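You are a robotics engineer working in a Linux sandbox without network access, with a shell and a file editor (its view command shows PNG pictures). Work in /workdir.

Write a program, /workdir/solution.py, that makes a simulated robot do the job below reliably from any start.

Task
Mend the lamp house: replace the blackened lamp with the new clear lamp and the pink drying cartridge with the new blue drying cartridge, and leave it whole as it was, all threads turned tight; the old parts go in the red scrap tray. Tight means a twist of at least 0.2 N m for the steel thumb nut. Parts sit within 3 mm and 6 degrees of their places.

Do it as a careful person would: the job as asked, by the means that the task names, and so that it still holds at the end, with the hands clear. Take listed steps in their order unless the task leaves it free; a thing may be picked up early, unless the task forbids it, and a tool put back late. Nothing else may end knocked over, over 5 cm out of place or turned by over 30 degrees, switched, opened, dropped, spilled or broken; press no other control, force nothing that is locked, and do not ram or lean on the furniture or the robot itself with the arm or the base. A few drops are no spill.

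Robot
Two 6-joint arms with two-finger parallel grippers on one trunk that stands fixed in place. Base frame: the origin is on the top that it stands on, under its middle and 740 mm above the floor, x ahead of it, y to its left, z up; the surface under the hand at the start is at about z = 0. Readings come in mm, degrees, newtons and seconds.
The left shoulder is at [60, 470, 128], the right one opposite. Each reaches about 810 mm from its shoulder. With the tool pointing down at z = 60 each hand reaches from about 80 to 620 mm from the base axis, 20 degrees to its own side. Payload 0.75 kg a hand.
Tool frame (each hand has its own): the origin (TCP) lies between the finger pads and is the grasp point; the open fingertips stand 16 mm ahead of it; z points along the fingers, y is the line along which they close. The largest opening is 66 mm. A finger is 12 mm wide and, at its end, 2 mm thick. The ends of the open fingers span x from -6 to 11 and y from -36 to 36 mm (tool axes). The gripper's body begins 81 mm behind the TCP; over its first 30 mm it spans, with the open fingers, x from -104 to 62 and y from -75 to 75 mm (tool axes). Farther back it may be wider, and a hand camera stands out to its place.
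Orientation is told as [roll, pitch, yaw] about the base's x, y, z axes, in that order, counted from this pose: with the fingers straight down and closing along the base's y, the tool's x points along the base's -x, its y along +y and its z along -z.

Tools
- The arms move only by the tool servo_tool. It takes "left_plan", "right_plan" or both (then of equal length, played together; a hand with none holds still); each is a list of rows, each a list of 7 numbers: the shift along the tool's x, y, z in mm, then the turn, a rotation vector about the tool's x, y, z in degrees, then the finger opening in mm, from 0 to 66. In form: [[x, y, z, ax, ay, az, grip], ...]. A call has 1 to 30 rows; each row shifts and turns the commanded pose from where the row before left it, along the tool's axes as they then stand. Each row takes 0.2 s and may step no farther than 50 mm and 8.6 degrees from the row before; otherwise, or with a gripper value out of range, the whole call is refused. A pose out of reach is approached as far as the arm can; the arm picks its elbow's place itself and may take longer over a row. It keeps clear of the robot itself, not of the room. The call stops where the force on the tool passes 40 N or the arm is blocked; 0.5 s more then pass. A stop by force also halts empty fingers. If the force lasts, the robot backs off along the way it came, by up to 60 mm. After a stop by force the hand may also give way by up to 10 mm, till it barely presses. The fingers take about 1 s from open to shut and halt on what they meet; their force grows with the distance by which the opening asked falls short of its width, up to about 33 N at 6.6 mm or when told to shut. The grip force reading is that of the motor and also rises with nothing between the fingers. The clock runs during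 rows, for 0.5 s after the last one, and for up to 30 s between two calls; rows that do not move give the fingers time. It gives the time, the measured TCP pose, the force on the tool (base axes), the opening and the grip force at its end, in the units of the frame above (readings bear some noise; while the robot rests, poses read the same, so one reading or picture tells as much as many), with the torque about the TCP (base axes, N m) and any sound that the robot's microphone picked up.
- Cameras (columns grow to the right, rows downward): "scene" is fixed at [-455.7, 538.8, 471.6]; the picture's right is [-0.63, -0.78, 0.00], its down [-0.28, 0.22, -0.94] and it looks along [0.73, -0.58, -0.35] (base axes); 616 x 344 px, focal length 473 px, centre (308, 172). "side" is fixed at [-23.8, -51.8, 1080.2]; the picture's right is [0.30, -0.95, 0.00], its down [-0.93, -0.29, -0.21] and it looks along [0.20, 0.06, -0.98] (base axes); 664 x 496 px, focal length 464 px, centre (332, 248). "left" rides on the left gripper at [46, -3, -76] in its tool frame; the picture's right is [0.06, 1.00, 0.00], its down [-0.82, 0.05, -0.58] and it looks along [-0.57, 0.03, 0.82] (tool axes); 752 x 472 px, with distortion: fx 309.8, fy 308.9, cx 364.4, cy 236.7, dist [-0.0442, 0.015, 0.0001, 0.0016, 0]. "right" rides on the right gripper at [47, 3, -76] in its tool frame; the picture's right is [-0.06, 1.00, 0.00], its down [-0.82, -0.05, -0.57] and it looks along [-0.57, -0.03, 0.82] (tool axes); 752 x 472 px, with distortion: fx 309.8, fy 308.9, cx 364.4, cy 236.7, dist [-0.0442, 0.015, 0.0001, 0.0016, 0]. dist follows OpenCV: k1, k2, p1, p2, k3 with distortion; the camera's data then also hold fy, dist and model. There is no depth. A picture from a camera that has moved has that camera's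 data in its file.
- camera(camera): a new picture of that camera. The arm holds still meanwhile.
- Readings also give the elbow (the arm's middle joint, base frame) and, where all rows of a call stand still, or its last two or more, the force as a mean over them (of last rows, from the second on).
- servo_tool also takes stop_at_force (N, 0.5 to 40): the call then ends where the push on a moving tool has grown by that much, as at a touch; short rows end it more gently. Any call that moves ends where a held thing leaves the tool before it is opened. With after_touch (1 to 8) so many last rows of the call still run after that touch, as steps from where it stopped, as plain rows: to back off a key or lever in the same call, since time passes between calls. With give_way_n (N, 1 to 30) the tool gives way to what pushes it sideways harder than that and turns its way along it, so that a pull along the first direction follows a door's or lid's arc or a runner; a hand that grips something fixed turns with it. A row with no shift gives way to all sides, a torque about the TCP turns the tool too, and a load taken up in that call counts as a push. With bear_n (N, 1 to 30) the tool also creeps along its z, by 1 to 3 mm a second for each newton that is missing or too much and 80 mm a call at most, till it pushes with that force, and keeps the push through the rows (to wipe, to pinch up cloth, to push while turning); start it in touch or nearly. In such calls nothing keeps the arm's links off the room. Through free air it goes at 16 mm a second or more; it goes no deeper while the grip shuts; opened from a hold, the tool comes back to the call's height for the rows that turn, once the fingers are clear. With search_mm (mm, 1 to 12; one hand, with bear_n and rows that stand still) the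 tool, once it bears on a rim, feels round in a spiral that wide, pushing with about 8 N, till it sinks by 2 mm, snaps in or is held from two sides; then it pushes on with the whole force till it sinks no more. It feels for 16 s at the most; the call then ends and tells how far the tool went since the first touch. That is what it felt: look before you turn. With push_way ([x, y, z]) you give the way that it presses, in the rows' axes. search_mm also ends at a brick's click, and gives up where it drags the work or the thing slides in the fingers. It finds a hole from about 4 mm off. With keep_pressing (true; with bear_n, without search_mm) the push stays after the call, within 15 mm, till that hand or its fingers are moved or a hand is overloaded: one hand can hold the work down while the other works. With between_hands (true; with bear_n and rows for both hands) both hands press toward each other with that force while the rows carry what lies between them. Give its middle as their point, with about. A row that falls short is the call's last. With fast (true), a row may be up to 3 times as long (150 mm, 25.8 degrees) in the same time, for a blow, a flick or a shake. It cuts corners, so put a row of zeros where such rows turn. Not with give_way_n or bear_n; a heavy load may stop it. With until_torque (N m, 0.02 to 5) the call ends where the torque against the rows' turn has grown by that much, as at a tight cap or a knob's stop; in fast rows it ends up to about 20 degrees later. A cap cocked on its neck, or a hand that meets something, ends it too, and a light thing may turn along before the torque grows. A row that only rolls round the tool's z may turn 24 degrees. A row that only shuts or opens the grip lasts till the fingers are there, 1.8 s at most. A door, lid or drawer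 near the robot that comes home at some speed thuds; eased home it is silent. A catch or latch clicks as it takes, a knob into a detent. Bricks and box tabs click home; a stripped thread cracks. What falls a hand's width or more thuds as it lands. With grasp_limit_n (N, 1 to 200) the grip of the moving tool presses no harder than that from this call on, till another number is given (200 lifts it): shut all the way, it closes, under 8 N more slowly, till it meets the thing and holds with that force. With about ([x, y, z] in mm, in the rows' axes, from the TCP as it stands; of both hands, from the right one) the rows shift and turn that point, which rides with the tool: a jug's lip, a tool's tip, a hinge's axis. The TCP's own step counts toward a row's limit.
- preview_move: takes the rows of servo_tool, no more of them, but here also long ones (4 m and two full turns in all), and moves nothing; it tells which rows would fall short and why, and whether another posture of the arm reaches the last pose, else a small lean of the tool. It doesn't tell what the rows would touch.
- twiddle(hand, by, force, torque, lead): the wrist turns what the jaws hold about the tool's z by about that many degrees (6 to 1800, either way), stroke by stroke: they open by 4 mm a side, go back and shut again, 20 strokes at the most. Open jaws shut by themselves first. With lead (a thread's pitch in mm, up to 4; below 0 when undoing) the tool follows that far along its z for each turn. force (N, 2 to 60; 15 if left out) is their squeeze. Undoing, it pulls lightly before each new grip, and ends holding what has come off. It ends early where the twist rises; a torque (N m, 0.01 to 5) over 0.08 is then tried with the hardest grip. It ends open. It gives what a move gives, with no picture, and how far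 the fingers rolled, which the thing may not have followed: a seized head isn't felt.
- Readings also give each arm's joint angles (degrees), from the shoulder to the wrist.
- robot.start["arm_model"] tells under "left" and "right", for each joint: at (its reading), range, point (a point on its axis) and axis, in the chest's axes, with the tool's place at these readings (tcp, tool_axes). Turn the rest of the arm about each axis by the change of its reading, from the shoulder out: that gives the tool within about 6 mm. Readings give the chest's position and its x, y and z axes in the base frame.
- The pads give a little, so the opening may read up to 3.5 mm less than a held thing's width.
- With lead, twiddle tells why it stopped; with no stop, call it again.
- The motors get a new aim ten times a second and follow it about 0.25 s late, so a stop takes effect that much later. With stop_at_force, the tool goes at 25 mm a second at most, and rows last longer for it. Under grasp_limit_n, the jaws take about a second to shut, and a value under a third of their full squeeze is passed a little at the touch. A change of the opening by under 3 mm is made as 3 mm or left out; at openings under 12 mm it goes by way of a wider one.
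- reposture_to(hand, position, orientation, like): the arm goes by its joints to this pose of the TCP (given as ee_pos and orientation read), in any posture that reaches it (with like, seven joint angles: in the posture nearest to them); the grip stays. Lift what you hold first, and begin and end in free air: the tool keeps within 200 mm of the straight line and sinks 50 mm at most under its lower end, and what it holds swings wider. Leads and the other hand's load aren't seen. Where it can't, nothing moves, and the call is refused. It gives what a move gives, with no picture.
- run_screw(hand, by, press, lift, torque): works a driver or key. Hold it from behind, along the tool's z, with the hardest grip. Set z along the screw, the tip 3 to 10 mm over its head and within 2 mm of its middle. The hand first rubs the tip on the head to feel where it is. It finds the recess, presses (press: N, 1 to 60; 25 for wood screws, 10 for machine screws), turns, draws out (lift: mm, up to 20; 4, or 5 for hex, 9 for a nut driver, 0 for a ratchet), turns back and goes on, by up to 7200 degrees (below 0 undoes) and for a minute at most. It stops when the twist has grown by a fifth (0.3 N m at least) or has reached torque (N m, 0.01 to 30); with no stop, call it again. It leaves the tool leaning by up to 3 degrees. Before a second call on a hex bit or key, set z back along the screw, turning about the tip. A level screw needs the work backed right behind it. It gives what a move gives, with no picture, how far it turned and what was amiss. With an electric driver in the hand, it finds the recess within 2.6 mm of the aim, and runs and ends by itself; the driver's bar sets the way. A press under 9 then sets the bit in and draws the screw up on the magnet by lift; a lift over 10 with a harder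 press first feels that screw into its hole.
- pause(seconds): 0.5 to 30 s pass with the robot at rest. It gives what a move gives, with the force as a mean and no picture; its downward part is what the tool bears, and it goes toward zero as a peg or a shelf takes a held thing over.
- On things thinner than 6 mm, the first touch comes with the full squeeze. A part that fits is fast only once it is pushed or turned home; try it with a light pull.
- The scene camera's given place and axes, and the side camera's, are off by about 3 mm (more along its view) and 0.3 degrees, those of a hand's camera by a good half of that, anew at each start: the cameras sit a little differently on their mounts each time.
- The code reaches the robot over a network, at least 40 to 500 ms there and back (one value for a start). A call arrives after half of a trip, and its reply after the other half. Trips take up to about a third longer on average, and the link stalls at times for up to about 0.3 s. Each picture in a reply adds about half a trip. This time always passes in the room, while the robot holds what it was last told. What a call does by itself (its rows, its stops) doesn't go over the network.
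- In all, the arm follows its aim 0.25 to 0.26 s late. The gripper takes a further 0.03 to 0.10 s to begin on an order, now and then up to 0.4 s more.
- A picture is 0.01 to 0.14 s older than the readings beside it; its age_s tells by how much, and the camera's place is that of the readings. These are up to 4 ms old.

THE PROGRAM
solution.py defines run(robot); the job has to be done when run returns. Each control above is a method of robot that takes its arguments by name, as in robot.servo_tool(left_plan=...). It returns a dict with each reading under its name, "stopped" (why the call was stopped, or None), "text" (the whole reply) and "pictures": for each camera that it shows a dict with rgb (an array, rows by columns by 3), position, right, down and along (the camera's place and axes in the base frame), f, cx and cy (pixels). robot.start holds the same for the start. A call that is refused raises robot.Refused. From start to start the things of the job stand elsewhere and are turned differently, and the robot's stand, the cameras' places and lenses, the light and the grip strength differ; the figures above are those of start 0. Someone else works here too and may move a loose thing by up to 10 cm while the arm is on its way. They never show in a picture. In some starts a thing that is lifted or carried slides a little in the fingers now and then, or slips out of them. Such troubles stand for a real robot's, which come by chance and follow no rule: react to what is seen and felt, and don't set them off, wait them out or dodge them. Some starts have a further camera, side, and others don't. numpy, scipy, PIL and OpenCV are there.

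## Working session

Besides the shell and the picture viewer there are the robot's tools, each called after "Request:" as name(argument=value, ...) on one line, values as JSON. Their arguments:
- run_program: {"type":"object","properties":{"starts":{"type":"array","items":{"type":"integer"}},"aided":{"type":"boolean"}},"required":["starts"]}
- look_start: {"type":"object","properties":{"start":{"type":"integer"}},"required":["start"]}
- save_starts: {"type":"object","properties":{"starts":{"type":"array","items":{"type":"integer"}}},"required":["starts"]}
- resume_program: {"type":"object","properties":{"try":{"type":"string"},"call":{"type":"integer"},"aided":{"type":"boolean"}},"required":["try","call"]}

Start 0 reads:
time_s: 0.0
left_ee_pos: [285.3, 306.6, 315.6]
left_orientation: [0.6, 0.9, -0.2]
left_force: [0.2, 0.1, -0.6]
left_ft_torque: [0.05, 0.0, 0.02]
left_gripper_width: 66.0
left_gripper_force: 0.1
left_joint angles: [35.9, -12.5, 0.0, 86.7, 0.1, 106.9, 35.7]
left_elbow: [54.9, 473.9, 434.0]
right_ee_pos: [394.5, -470.0, 201.9]
right_orientation: [-0.1, 1.2, -0.3]
right_force: [0.5, 0.6, -0.5]
right_ft_torque: [0.03, -0.03, -0.01]
right_gripper_width: 66.0
right_gripper_force: 0.0
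right_joint angles: [0.0, -3.7, 0.0, 99.4, -0.1, 85.6, 0.3]
right_elbow: [100.0, -469.9, 431.0]
chest position: [-0.2, 0.1, 128.0]
chest axes: [[1.0, 0.0, 0.0], [0.0, 1.0, 0.0], [0.0, 0.0, 1.0]]
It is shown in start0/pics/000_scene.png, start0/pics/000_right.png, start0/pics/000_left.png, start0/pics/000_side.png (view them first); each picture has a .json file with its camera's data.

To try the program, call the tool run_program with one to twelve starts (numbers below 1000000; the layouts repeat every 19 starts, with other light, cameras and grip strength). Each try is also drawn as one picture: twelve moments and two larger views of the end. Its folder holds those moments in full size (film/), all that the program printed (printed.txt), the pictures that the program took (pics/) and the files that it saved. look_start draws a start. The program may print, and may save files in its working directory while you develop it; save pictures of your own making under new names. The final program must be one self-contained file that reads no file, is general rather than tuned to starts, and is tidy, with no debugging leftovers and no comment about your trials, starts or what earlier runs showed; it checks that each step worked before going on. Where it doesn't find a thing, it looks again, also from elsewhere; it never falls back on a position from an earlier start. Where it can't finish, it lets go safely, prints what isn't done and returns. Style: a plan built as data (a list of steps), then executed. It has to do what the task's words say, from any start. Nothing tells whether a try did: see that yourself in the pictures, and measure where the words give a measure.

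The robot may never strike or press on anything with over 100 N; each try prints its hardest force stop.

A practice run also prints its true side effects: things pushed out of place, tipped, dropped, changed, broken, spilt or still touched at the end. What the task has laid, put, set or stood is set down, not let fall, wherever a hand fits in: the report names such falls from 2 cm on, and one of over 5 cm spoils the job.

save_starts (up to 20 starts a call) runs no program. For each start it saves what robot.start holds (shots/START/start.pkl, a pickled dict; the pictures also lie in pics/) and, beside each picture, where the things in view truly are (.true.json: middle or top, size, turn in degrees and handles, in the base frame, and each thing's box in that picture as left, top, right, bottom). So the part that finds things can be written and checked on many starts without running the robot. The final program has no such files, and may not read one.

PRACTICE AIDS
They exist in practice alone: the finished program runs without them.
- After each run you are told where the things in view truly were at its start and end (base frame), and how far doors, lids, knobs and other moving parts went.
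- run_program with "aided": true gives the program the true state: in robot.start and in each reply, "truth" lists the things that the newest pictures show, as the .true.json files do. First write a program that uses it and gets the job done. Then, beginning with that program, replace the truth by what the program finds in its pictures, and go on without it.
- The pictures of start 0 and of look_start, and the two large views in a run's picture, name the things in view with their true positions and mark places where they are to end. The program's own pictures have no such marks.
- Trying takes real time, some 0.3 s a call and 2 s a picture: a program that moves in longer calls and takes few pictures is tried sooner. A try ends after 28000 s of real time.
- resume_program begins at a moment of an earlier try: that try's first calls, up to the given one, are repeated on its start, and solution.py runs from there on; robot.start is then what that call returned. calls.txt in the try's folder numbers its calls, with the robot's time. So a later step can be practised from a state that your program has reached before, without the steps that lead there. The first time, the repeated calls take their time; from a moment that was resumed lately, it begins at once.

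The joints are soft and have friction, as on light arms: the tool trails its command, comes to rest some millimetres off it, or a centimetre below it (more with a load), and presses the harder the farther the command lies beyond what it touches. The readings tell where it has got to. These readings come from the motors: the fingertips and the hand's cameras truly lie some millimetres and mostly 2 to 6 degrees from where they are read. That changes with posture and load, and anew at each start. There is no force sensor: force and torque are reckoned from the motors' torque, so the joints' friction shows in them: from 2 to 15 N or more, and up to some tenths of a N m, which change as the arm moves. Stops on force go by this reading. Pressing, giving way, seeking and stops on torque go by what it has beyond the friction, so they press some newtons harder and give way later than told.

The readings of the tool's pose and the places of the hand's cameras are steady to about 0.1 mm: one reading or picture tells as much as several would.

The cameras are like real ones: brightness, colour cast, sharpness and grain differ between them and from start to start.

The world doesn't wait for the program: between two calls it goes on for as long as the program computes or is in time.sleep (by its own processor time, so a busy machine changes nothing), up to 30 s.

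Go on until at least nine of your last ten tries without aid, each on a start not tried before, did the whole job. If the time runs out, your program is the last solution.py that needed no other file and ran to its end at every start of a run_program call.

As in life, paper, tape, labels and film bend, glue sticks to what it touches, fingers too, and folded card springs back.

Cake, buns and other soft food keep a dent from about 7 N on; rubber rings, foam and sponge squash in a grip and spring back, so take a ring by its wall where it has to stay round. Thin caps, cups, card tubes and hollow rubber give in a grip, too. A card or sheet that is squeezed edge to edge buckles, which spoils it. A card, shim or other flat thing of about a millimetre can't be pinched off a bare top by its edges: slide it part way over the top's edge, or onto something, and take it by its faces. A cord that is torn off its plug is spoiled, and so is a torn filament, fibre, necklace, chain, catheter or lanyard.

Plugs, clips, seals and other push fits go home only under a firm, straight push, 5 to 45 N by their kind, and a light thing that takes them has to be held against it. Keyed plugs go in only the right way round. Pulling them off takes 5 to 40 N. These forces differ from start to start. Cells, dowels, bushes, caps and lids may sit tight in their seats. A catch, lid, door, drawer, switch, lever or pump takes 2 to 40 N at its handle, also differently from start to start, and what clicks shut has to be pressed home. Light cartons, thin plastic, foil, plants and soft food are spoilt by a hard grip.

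```bash
cd /workdir; ls -laR . | head -50; cat start0/pics/*.json; nproc; free -g; python3 -V
```

```text
.:
total 16
drwxr-xr-x  4 agent agent 4096 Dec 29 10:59 .
drwxr-xr-x 22 root  root  4096 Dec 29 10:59 ..
drwxr-xr-x  2 agent agent 4096 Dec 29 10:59 pics
drwxr-xr-x  3 agent agent 4096 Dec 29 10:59 start0

./pics:
total 8
drwxr-xr-x 2 agent agent 4096 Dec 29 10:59 .
drwxr-xr-x 4 agent agent 4096 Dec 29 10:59 ..

./start0:
total 12
drwxr-xr-x 3 agent agent 4096 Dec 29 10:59 .
drwxr-xr-x 4 agent agent 4096 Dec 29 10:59 ..
drwxr-xr-x 2 agent agent 4096 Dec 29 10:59 pics

./start0/pics:
total 1488
drwxr-xr-x 2 agent agent   4096 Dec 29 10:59 .
drwxr-xr-x 3 agent agent   4096 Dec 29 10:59 ..
-rw-r--r-- 1 agent agent    269 Jan  1  1970 000_left.json
-rw-r--r-- 1 agent agent 393467 Jan  1  1970 000_left.png
-rw-r--r-- 1 agent agent    275 Jan  1  1970 000_right.json
-rw-r--r-- 1 agent agent 327076 Jan  1  1970 000_right.png
-rw-r--r-- 1 agent agent    196 Jan  1  1970 000_scene.json
-rw-r--r-- 1 agent agent 336368 Jan  1  1970 000_scene.png
-rw-r--r-- 1 agent agent    196 Jan  1  1970 000_side.json
-rw-r--r-- 1 agent agent 431410 Jan  1  1970 000_side.png
{"position": [240.7, 302.9, 392.7], "right": [-0.0564, 0.9983, 0.011], "down": [0.827, 0.0406, 0.5607], "along": [0.5593, 0.0408, -0.828], "f": 309.8, "cx": 364.4, "cy": 236.7, "fy": 308.9, "dist": [-0.0442, 0.015, 0.0001, 0.0016, 0], "model": "radial", "age_s": 0.039}{"position": [350.2, -467.3, 278.6], "right": [0.0641, 0.9979, -0.0032], "down": [0.8297, -0.0516, 0.5559], "along": [0.5546, -0.0383, -0.8313], "f": 309.8, "cx": 364.4, "cy": 236.7, "fy": 308.9, "dist": [-0.0442, 0.015, 0.0001, 0.0016, 0], "model": "radial", "age_s": 0.044}{"position": [-455.7, 538.8, 471.6], "right": [-0.6254, -0.7803, 0.0], "down": [-0.2768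, 0.2218, -0.935], "along": [0.7296, -0.5847, -0.3547], "f": 472.6, "cx": 308.0, "cy": 172.0, "age_s": 0.042}{"position": [-23.8, -51.8, 1080.2], "right": [0.2978, -0.9546, 0.0], "down": [-0.9326, -0.2909, -0.2135], "along": [0.2038, 0.0636, -0.9769], "f": 464.4, "cx": 332.0, "cy": 248.0, "age_s": 0.025}2
               total        used        free      shared  buff/cache   available
Mem:               3           0           3           0           0           3
Swap:              0           0           0
Python 3.13.15
```

View /workdir/start0/pics/000_scene.png

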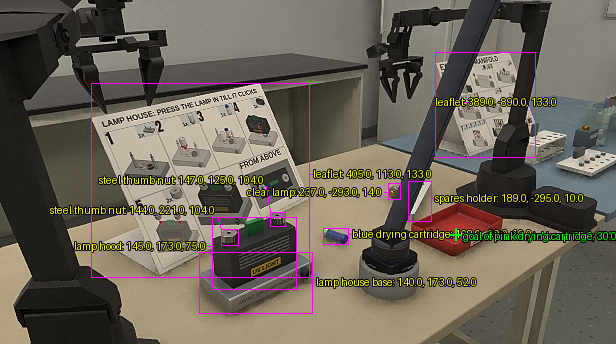

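View /workdir/start0/pics/000_right.png

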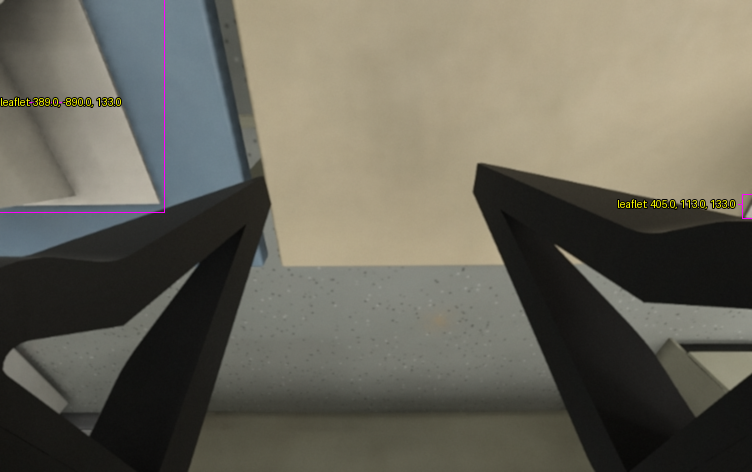

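View /workdir/start0/pics/000_left.png

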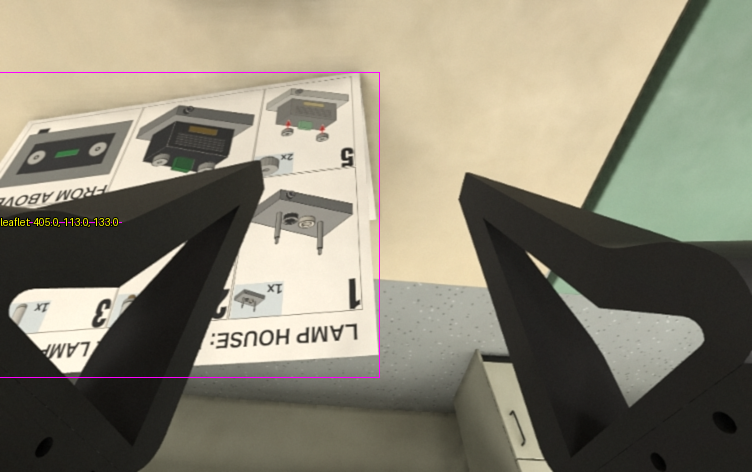

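View /workdir/start0/pics/000_side.png

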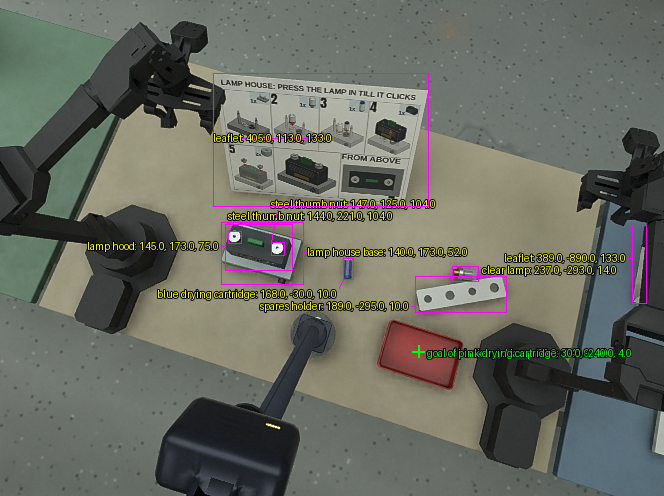

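Request:
save_starts(starts=[0,1,2,3,4,5,6,7,8,9,10,11,12,13,14,15,16,17,18])

```text
shots/0: start.pkl, pics/000_scene.true.json, pics/000_right.true.json, pics/000_left.true.json, pics/000_side.true.json
shots/1: start.pkl, pics/000_scene.true.json, pics/000_right.true.json, pics/000_left.true.json, pics/000_side.true.json
shots/2: start.pkl, pics/000_scene.true.json, pics/000_right.true.json, pics/000_left.true.json, pics/000_side.true.json
shots/3: start.pkl, pics/000_scene.true.json, pics/000_right.true.json, pics/000_left.true.json, pics/000_side.true.json
shots/4: start.pkl, pics/000_scene.true.json, pics/000_right.true.json, pics/000_left.true.json, pics/000_side.true.json
shots/5: start.pkl, pics/000_scene.true.json, pics/000_right.true.json, pics/000_left.true.json, pics/000_side.true.json
shots/6: start.pkl, pics/000_scene.true.json, pics/000_right.true.json, pics/000_left.true.json, pics/000_side.true.json
shots/7: start.pkl, pics/000_scene.true.json, pics/000_right.true.json, pics/000_left.true.json, pics/000_side.true.json
shots/8: start.pkl, pics/000_scene.true.json, pics/000_right.true.json, pics/000_left.true.json, pics/000_side.true.json
shots/9: start.pkl, pics/000_scene.true.json, pics/000_right.true.json, pics/000_left.true.json, pics/000_side.true.json
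shots/10: start.pkl, pics/000_scene.true.json, pics/000_right.true.json, pics/000_left.true.json, pics/000_side.true.json
shots/11: start.pkl, pics/000_scene.true.json, pics/000_right.true.json, pics/000_left.true.json, pics/000_side.true.json
shots/12: start.pkl, pics/000_scene.true.json, pics/000_right.true.json, pics/000_left.true.json, pics/000_side.true.json
shots/13: start.pkl, pics/000_scene.true.json, pics/000_right.true.json, pics/000_left.true.json, pics/000_side.true.json
shots/14: start.pkl, pics/000_scene.true.json, pics/000_right.true.json, pics/000_left.true.json, pics/000_side.true.json
shots/15: start.pkl, pics/000_scene.true.json, pics/000_right.true.json, pics/000_left.true.json, pics/000_side.true.json
shots/16: start.pkl, pics/000_scene.true.json, pics/000_right.true.json, pics/000_left.true.json, pics/000_side.true.json
shots/17: start.pkl, pics/000_scene.true.json, pics/000_right.true.json, pics/000_left.true.json, pics/000_side.true.json
shots/18: start.pkl, pics/000_scene.true.json, pics/000_right.true.json, pics/000_left.true.json, pics/000_side.true.json
```

```bash
cd /workdir; ls -R shots/0 shots/1; cat shots/0/pics/000_side.true.json; echo; cat shots/0/pics/000_scene.true.json; python3 -c "
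import pickle
d=pickle.load(open('shots/0/start.pkl','rb'))
for k,v in d.items():
    if k=='pictures':
        for c,p in v.items(): print(c,{a:(b if a!='rgb' else b.shape) for a,b in p.items()})
    else: print(k,':',v)
"; pip list 2>/dev/null
```

```text
shots/0:
pics
start.pkl

shots/0/pics:
000_left.json
000_left.png
000_left.true.json
000_right.json
000_right.png
000_right.true.json
000_scene.json
000_scene.png
000_scene.true.json
000_side.json
000_side.png
000_side.true.json

shots/1:
pics
start.pkl

shots/1/pics:
000_left.json
000_left.png
000_left.true.json
000_right.json
000_right.png
000_right.true.json
000_scene.json
000_scene.png
000_scene.true.json
000_side.json
000_side.png
000_side.true.json
{"time_s": 0.0, "things": [{"name": "lamp house base", "centre": [140.0, 173.0, 52.0], "size": [170.0, 110.0, 105.0], "yaw": -88.0, "tilt": 0, "foot_top_z": [0.0, 105.0], "box": [221, 222, 303, 284]}, {"name": "lamp hood", "centre": [145.0, 173.0, 75.0], "size": [130.0, 58.0, 90.0], "yaw": -88.0, "tilt": 0, "foot_top_z": [30.0, 120.0], "box": [225, 224, 292, 270]}, {"name": "blue drying cartridge", "centre": [168.0, -30.0, 10.0], "size": [20.0, 20.0, 48.0], "yaw": 14.0, "tilt": 90, "foot_top_z": [0.0, 20.0], "box": [343, 258, 353, 279]}, {"name": "clear lamp", "centre": [237.0, -293.0, 14.0], "size": [30.0, 30.0, 56.0], "yaw": 1.0, "tilt": 92, "foot_top_z": [-4.0, 33.0], "box": [452, 266, 478, 281]}, {"name": "steel thumb nut", "centre": [144.0, 221.0, 104.0], "size": [26.0, 26.0, 17.0], "yaw": -88.0, "tilt": 0, "foot_top_z": [96.0, 113.0], "box": [228, 231, 241, 243]}, {"name": "steel thumb nut", "centre": [147.0, 125.0, 104.0], "size": [26.0, 26.0, 17.0], "yaw": -88.0, "tilt": 0, "foot_top_z": [96.0, 113.0], "box": [271, 242, 284, 255]}, {"name": "lamp scrap", "top":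 [30.0, -240.0, 4.0], "size": [164.0, 104.0], "yaw": -90.0}, {"name": "leaflet", "centre": [405.0, 113.0, 133.0], "size": [420.0, 193.0, 265.0], "yaw": -78.0, "tilt": 0, "foot_top_z": [0.0, 265.0], "box": [213, 73, 428, 206]}, {"name": "spares holder", "centre": [189.0, -295.0, 10.0], "size": [201.0, 48.0, 19.0], "yaw": -63.0, "tilt": 0, "foot_top_z": [0.0, 19.0], "box": [415, 276, 506, 312]}, {"name": "leaflet", "centre": [389.0, -890.0, 133.0], "size": [420.0, 193.0, 265.0], "yaw": -90.0, "tilt": 0, "foot_top_z": [0.0, 265.0], "box": [632, 225, 646, 303]}]}
{"time_s": 0.0, "things": [{"name": "lamp house base", "centre": [140.0, 173.0, 52.0], "size": [170.0, 110.0, 105.0], "yaw": -88.0, "tilt": 0, "foot_top_z": [0.0, 105.0], "box": [199, 252, 312, 313]}, {"name": "lamp hood", "centre": [145.0, 173.0, 75.0], "size": [130.0, 58.0, 90.0], "yaw": -88.0, "tilt": 0, "foot_top_z": [30.0, 120.0], "box": [212, 217, 296, 289]}, {"name": "blue drying cartridge", "centre": [168.0, -30.0, 10.0], "size": [20.0, 20.0, 48.0], "yaw": 14.0, "tilt": 90, "foot_top_z": [0.0, 20.0], "box": [323, 228, 348, 244]}, {"name": "clear lamp", "centre": [237.0, -293.0, 14.0], "size": [30.0, 30.0, 56.0], "yaw": 1.0, "tilt": 92, "foot_top_z": [-4.0, 33.0], "box": [388, 183, 400, 199]}, {"name": "steel thumb nut", "centre": [144.0, 221.0, 104.0], "size": [26.0, 26.0, 17.0], "yaw": -88.0, "tilt": 0, "foot_top_z": [96.0, 113.0], "box": [221, 229, 238, 245]}, {"name": "steel thumb nut", "centre": [147.0, 125.0, 104.0], "size": [26.0, 26.0, 17.0], "yaw": -88.0, "tilt": 0, "foot_top_z": [96.0, 113.0], "box": [270, 212, 285, 226]}, {"name": "lamp scrap", "top": [30.0, -240.0, 4.0], "size": [164.0, 104.0], "yaw": -90.0}, {"name": "leaflet", "centre": [405.0, 113.0, 133.0], "size": [420.0, 193.0, 265.0], "yaw":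 -78.0, "tilt": 0, "foot_top_z": [0.0, 265.0], "box": [91, 83, 309, 277]}, {"name": "spares holder", "centre": [189.0, -295.0, 10.0], "size": [201.0, 48.0, 19.0], "yaw": -63.0, "tilt": 0, "foot_top_z": [0.0, 19.0], "box": [408, 181, 431, 221]}, {"name": "leaflet", "centre": [389.0, -890.0, 133.0], "size": [420.0, 193.0, 265.0], "yaw": -90.0, "tilt": 0, "foot_top_z": [0.0, 265.0], "box": [435, 52, 535, 157]}]}stopped : None
text : time_s: 0.0
left_ee_pos: [285.3, 306.6, 315.6]
left_orientation: [0.6, 0.9, -0.2]
left_force: [0.2, 0.1, -0.6]
left_ft_torque: [0.05, 0.0, 0.02]
left_gripper_width: 66.0
left_gripper_force: 0.1
left_joint angles: [35.9, -12.5, 0.0, 86.7, 0.1, 106.9, 35.7]
left_elbow: [54.9, 473.9, 434.0]
right_ee_pos: [394.5, -470.0, 201.9]
right_orientation: [-0.1, 1.2, -0.3]
right_force: [0.5, 0.6, -0.5]
right_ft_torque: [0.03, -0.03, -0.01]
right_gripper_width: 66.0
right_gripper_force: 0.0
right_joint angles: [0.0, -3.7, 0.0, 99.4, -0.1, 85.6, 0.3]
right_elbow: [100.0, -469.9, 431.0]
chest position: [-0.2, 0.1, 128.0]
chest axes: [[1.0, 0.0, 0.0], [0.0, 1.0, 0.0], [0.0, 0.0, 1.0]]
time_s : 0.0
left_ee_pos : [285.3, 306.6, 315.6]
left_orientation : [0.6, 0.9, -0.2]
left_force : [0.2, 0.1, -0.6]
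left_ft_torque : [0.05, 0.0, 0.02]
left_gripper_width : 66.0
left_gripper_force : 0.1
left_joint angles : [35.9, -12.5, 0.0, 86.7, 0.1, 106.9, 35.7]
left_elbow : [54.9, 473.9, 434.0]
right_ee_pos : [394.5, -470.0, 201.9]
right_orientation : [-0.1, 1.2, -0.3]
right_force : [0.5, 0.6, -0.5]
right_ft_torque : [0.03, -0.03, -0.01]
right_gripper_width : 66.0
right_gripper_force : 0.0
right_joint angles : [0.0, -3.7, 0.0, 99.4, -0.1, 85.6, 0.3]
right_elbow : [100.0, -469.9, 431.0]
chest position : [-0.2, 0.1, 128.0]
chest axes : [[1.0, 0.0, 0.0], [0.0, 1.0, 0.0], [0.0, 0.0, 1.0]]
scene {'position': array([-455.7,  538.8,  471.6]), 'right': array([-0.6254, -0.7803,  0.    ]), 'down': array([-0.2768,  0.2218, -0.935 ]), 'along': array([ 0.7296, -0.5847, -0.3547]), 'f': 472.6, 'cx': 308.0, 'cy': 172.0, 'age_s': 0.042, 'rgb': (344, 616, 3)}
right {'position': array([ 350.2, -467.3,  278.6]), 'right': array([ 0.0641,  0.9979, -0.0032]), 'down': array([ 0.8297, -0.0516,  0.5559]), 'along': array([ 0.5546, -0.0383, -0.8313]), 'f': 309.8, 'cx': 364.4, 'cy': 236.7, 'fy': 308.9, 'dist': array([-0.0442,  0.015 ,  0.0001,  0.0016,  0.    ]), 'model': 'radial', 'age_s': 0.044, 'rgb': (472, 752, 3)}
left {'position': array([240.7, 302.9, 392.7]), 'right': array([-0.0564,  0.9983,  0.011 ]), 'down': array([0.827 , 0.0406, 0.5607]), 'along': array([ 0.5593,  0.0408, -0.828 ]), 'f': 309.8, 'cx': 364.4, 'cy': 236.7, 'fy': 308.9, 'dist': array([-0.0442,  0.015 ,  0.0001,  0.0016,  0.    ]), 'model': 'radial', 'age_s': 0.039, 'rgb': (472, 752, 3)}
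side {'position': array([ -23.8,  -51.8, 1080.2]), 'right': array([ 0.2978, -0.9546,  0.    ]), 'down': array([-0.9326, -0.2909, -0.2135]), 'along': array([ 0.2038,  0.0636, -0.9769]), 'f': 464.4, 'cx': 332.0, 'cy': 248.0, 'age_s': 0.025, 'rgb': (496, 664, 3)}
arm_model : {'left': {'at': [35.94, -12.47, 0.01, 86.7, 0.1, 106.87, 35.74], 'range': [[-175.0, 175.0], [-104.0, 70.0], [0.0, 0.0], [2.0, 178.0], [-175.0, 175.0], [-105.0, 126.0], [-175.0, 175.0]], 'point': [[60.0, 470.0, -48.0], [60.0, 470.0, 0.0], [60.0, 470.0, 0.0], [54.6, 473.9, 305.8], [210.5, 360.9, 360.2], [288.4, 304.5, 387.4], [286.7, 305.5, 282.6]], 'axis': [[0.0, 0.0, -1.0], [0.5869, 0.8097, 0.0], [0.0, 0.0, 0.0], [0.5869, 0.8097, 0.0], [-0.7792, 0.5648, -0.2719], [0.5872, 0.8094, -0.0016], [0.0165, -0.0099, 0.9998]], 'slides': [False, False, False, False, False, False, False], 'tcp': [285.2, 306.4, 187.7], 'tool_axes': [[-0.9999, 0.003, 0.0157], [0.0032, 0.9999, 0.0099], [-0.0157, 0.0099, -0.9998]]}, 'right': {'at': [0.04, -3.69, 0.0, 99.37, -0.1, 85.57, 0.25], 'range': [[-175.0, 175.0], [-104.0, 70.0], [0.0, 0.0], [2.0, 178.0], [-175.0, 175.0], [-105.0, 126.0], [-175.0, 175.0]], 'point': [[60.0, -470.0, -48.0], [60.0, -470.0, 0.0], [60.0, -470.0, 0.0], [100.1, -470.0, 303.2], [299.1, -469.8, 283.5], [398.6, -469.8, 273.6], [396.4, -469.9, 168.8]], 'axis': [[0.0, 0.0, 1.0], [-0.0007, 1.0, 0.0], [0.0, 0.0, 0.0], [-0.0007, 1.0, 0.0], [0.9951, 0.0007, -0.099], [-0.0009, 1.0, -0.0017], [-0.0218, -0.0017, -0.9998]], 'slides': [False, False, False, False, False, False, False], 'tcp': [394.4, -470.1, 73.9], 'tool_axes': [[-0.9998, 0.0044, 0.021], [0.0044, 1.0, -0.0018], [-0.021, -0.0017, -0.9998]]}}
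```

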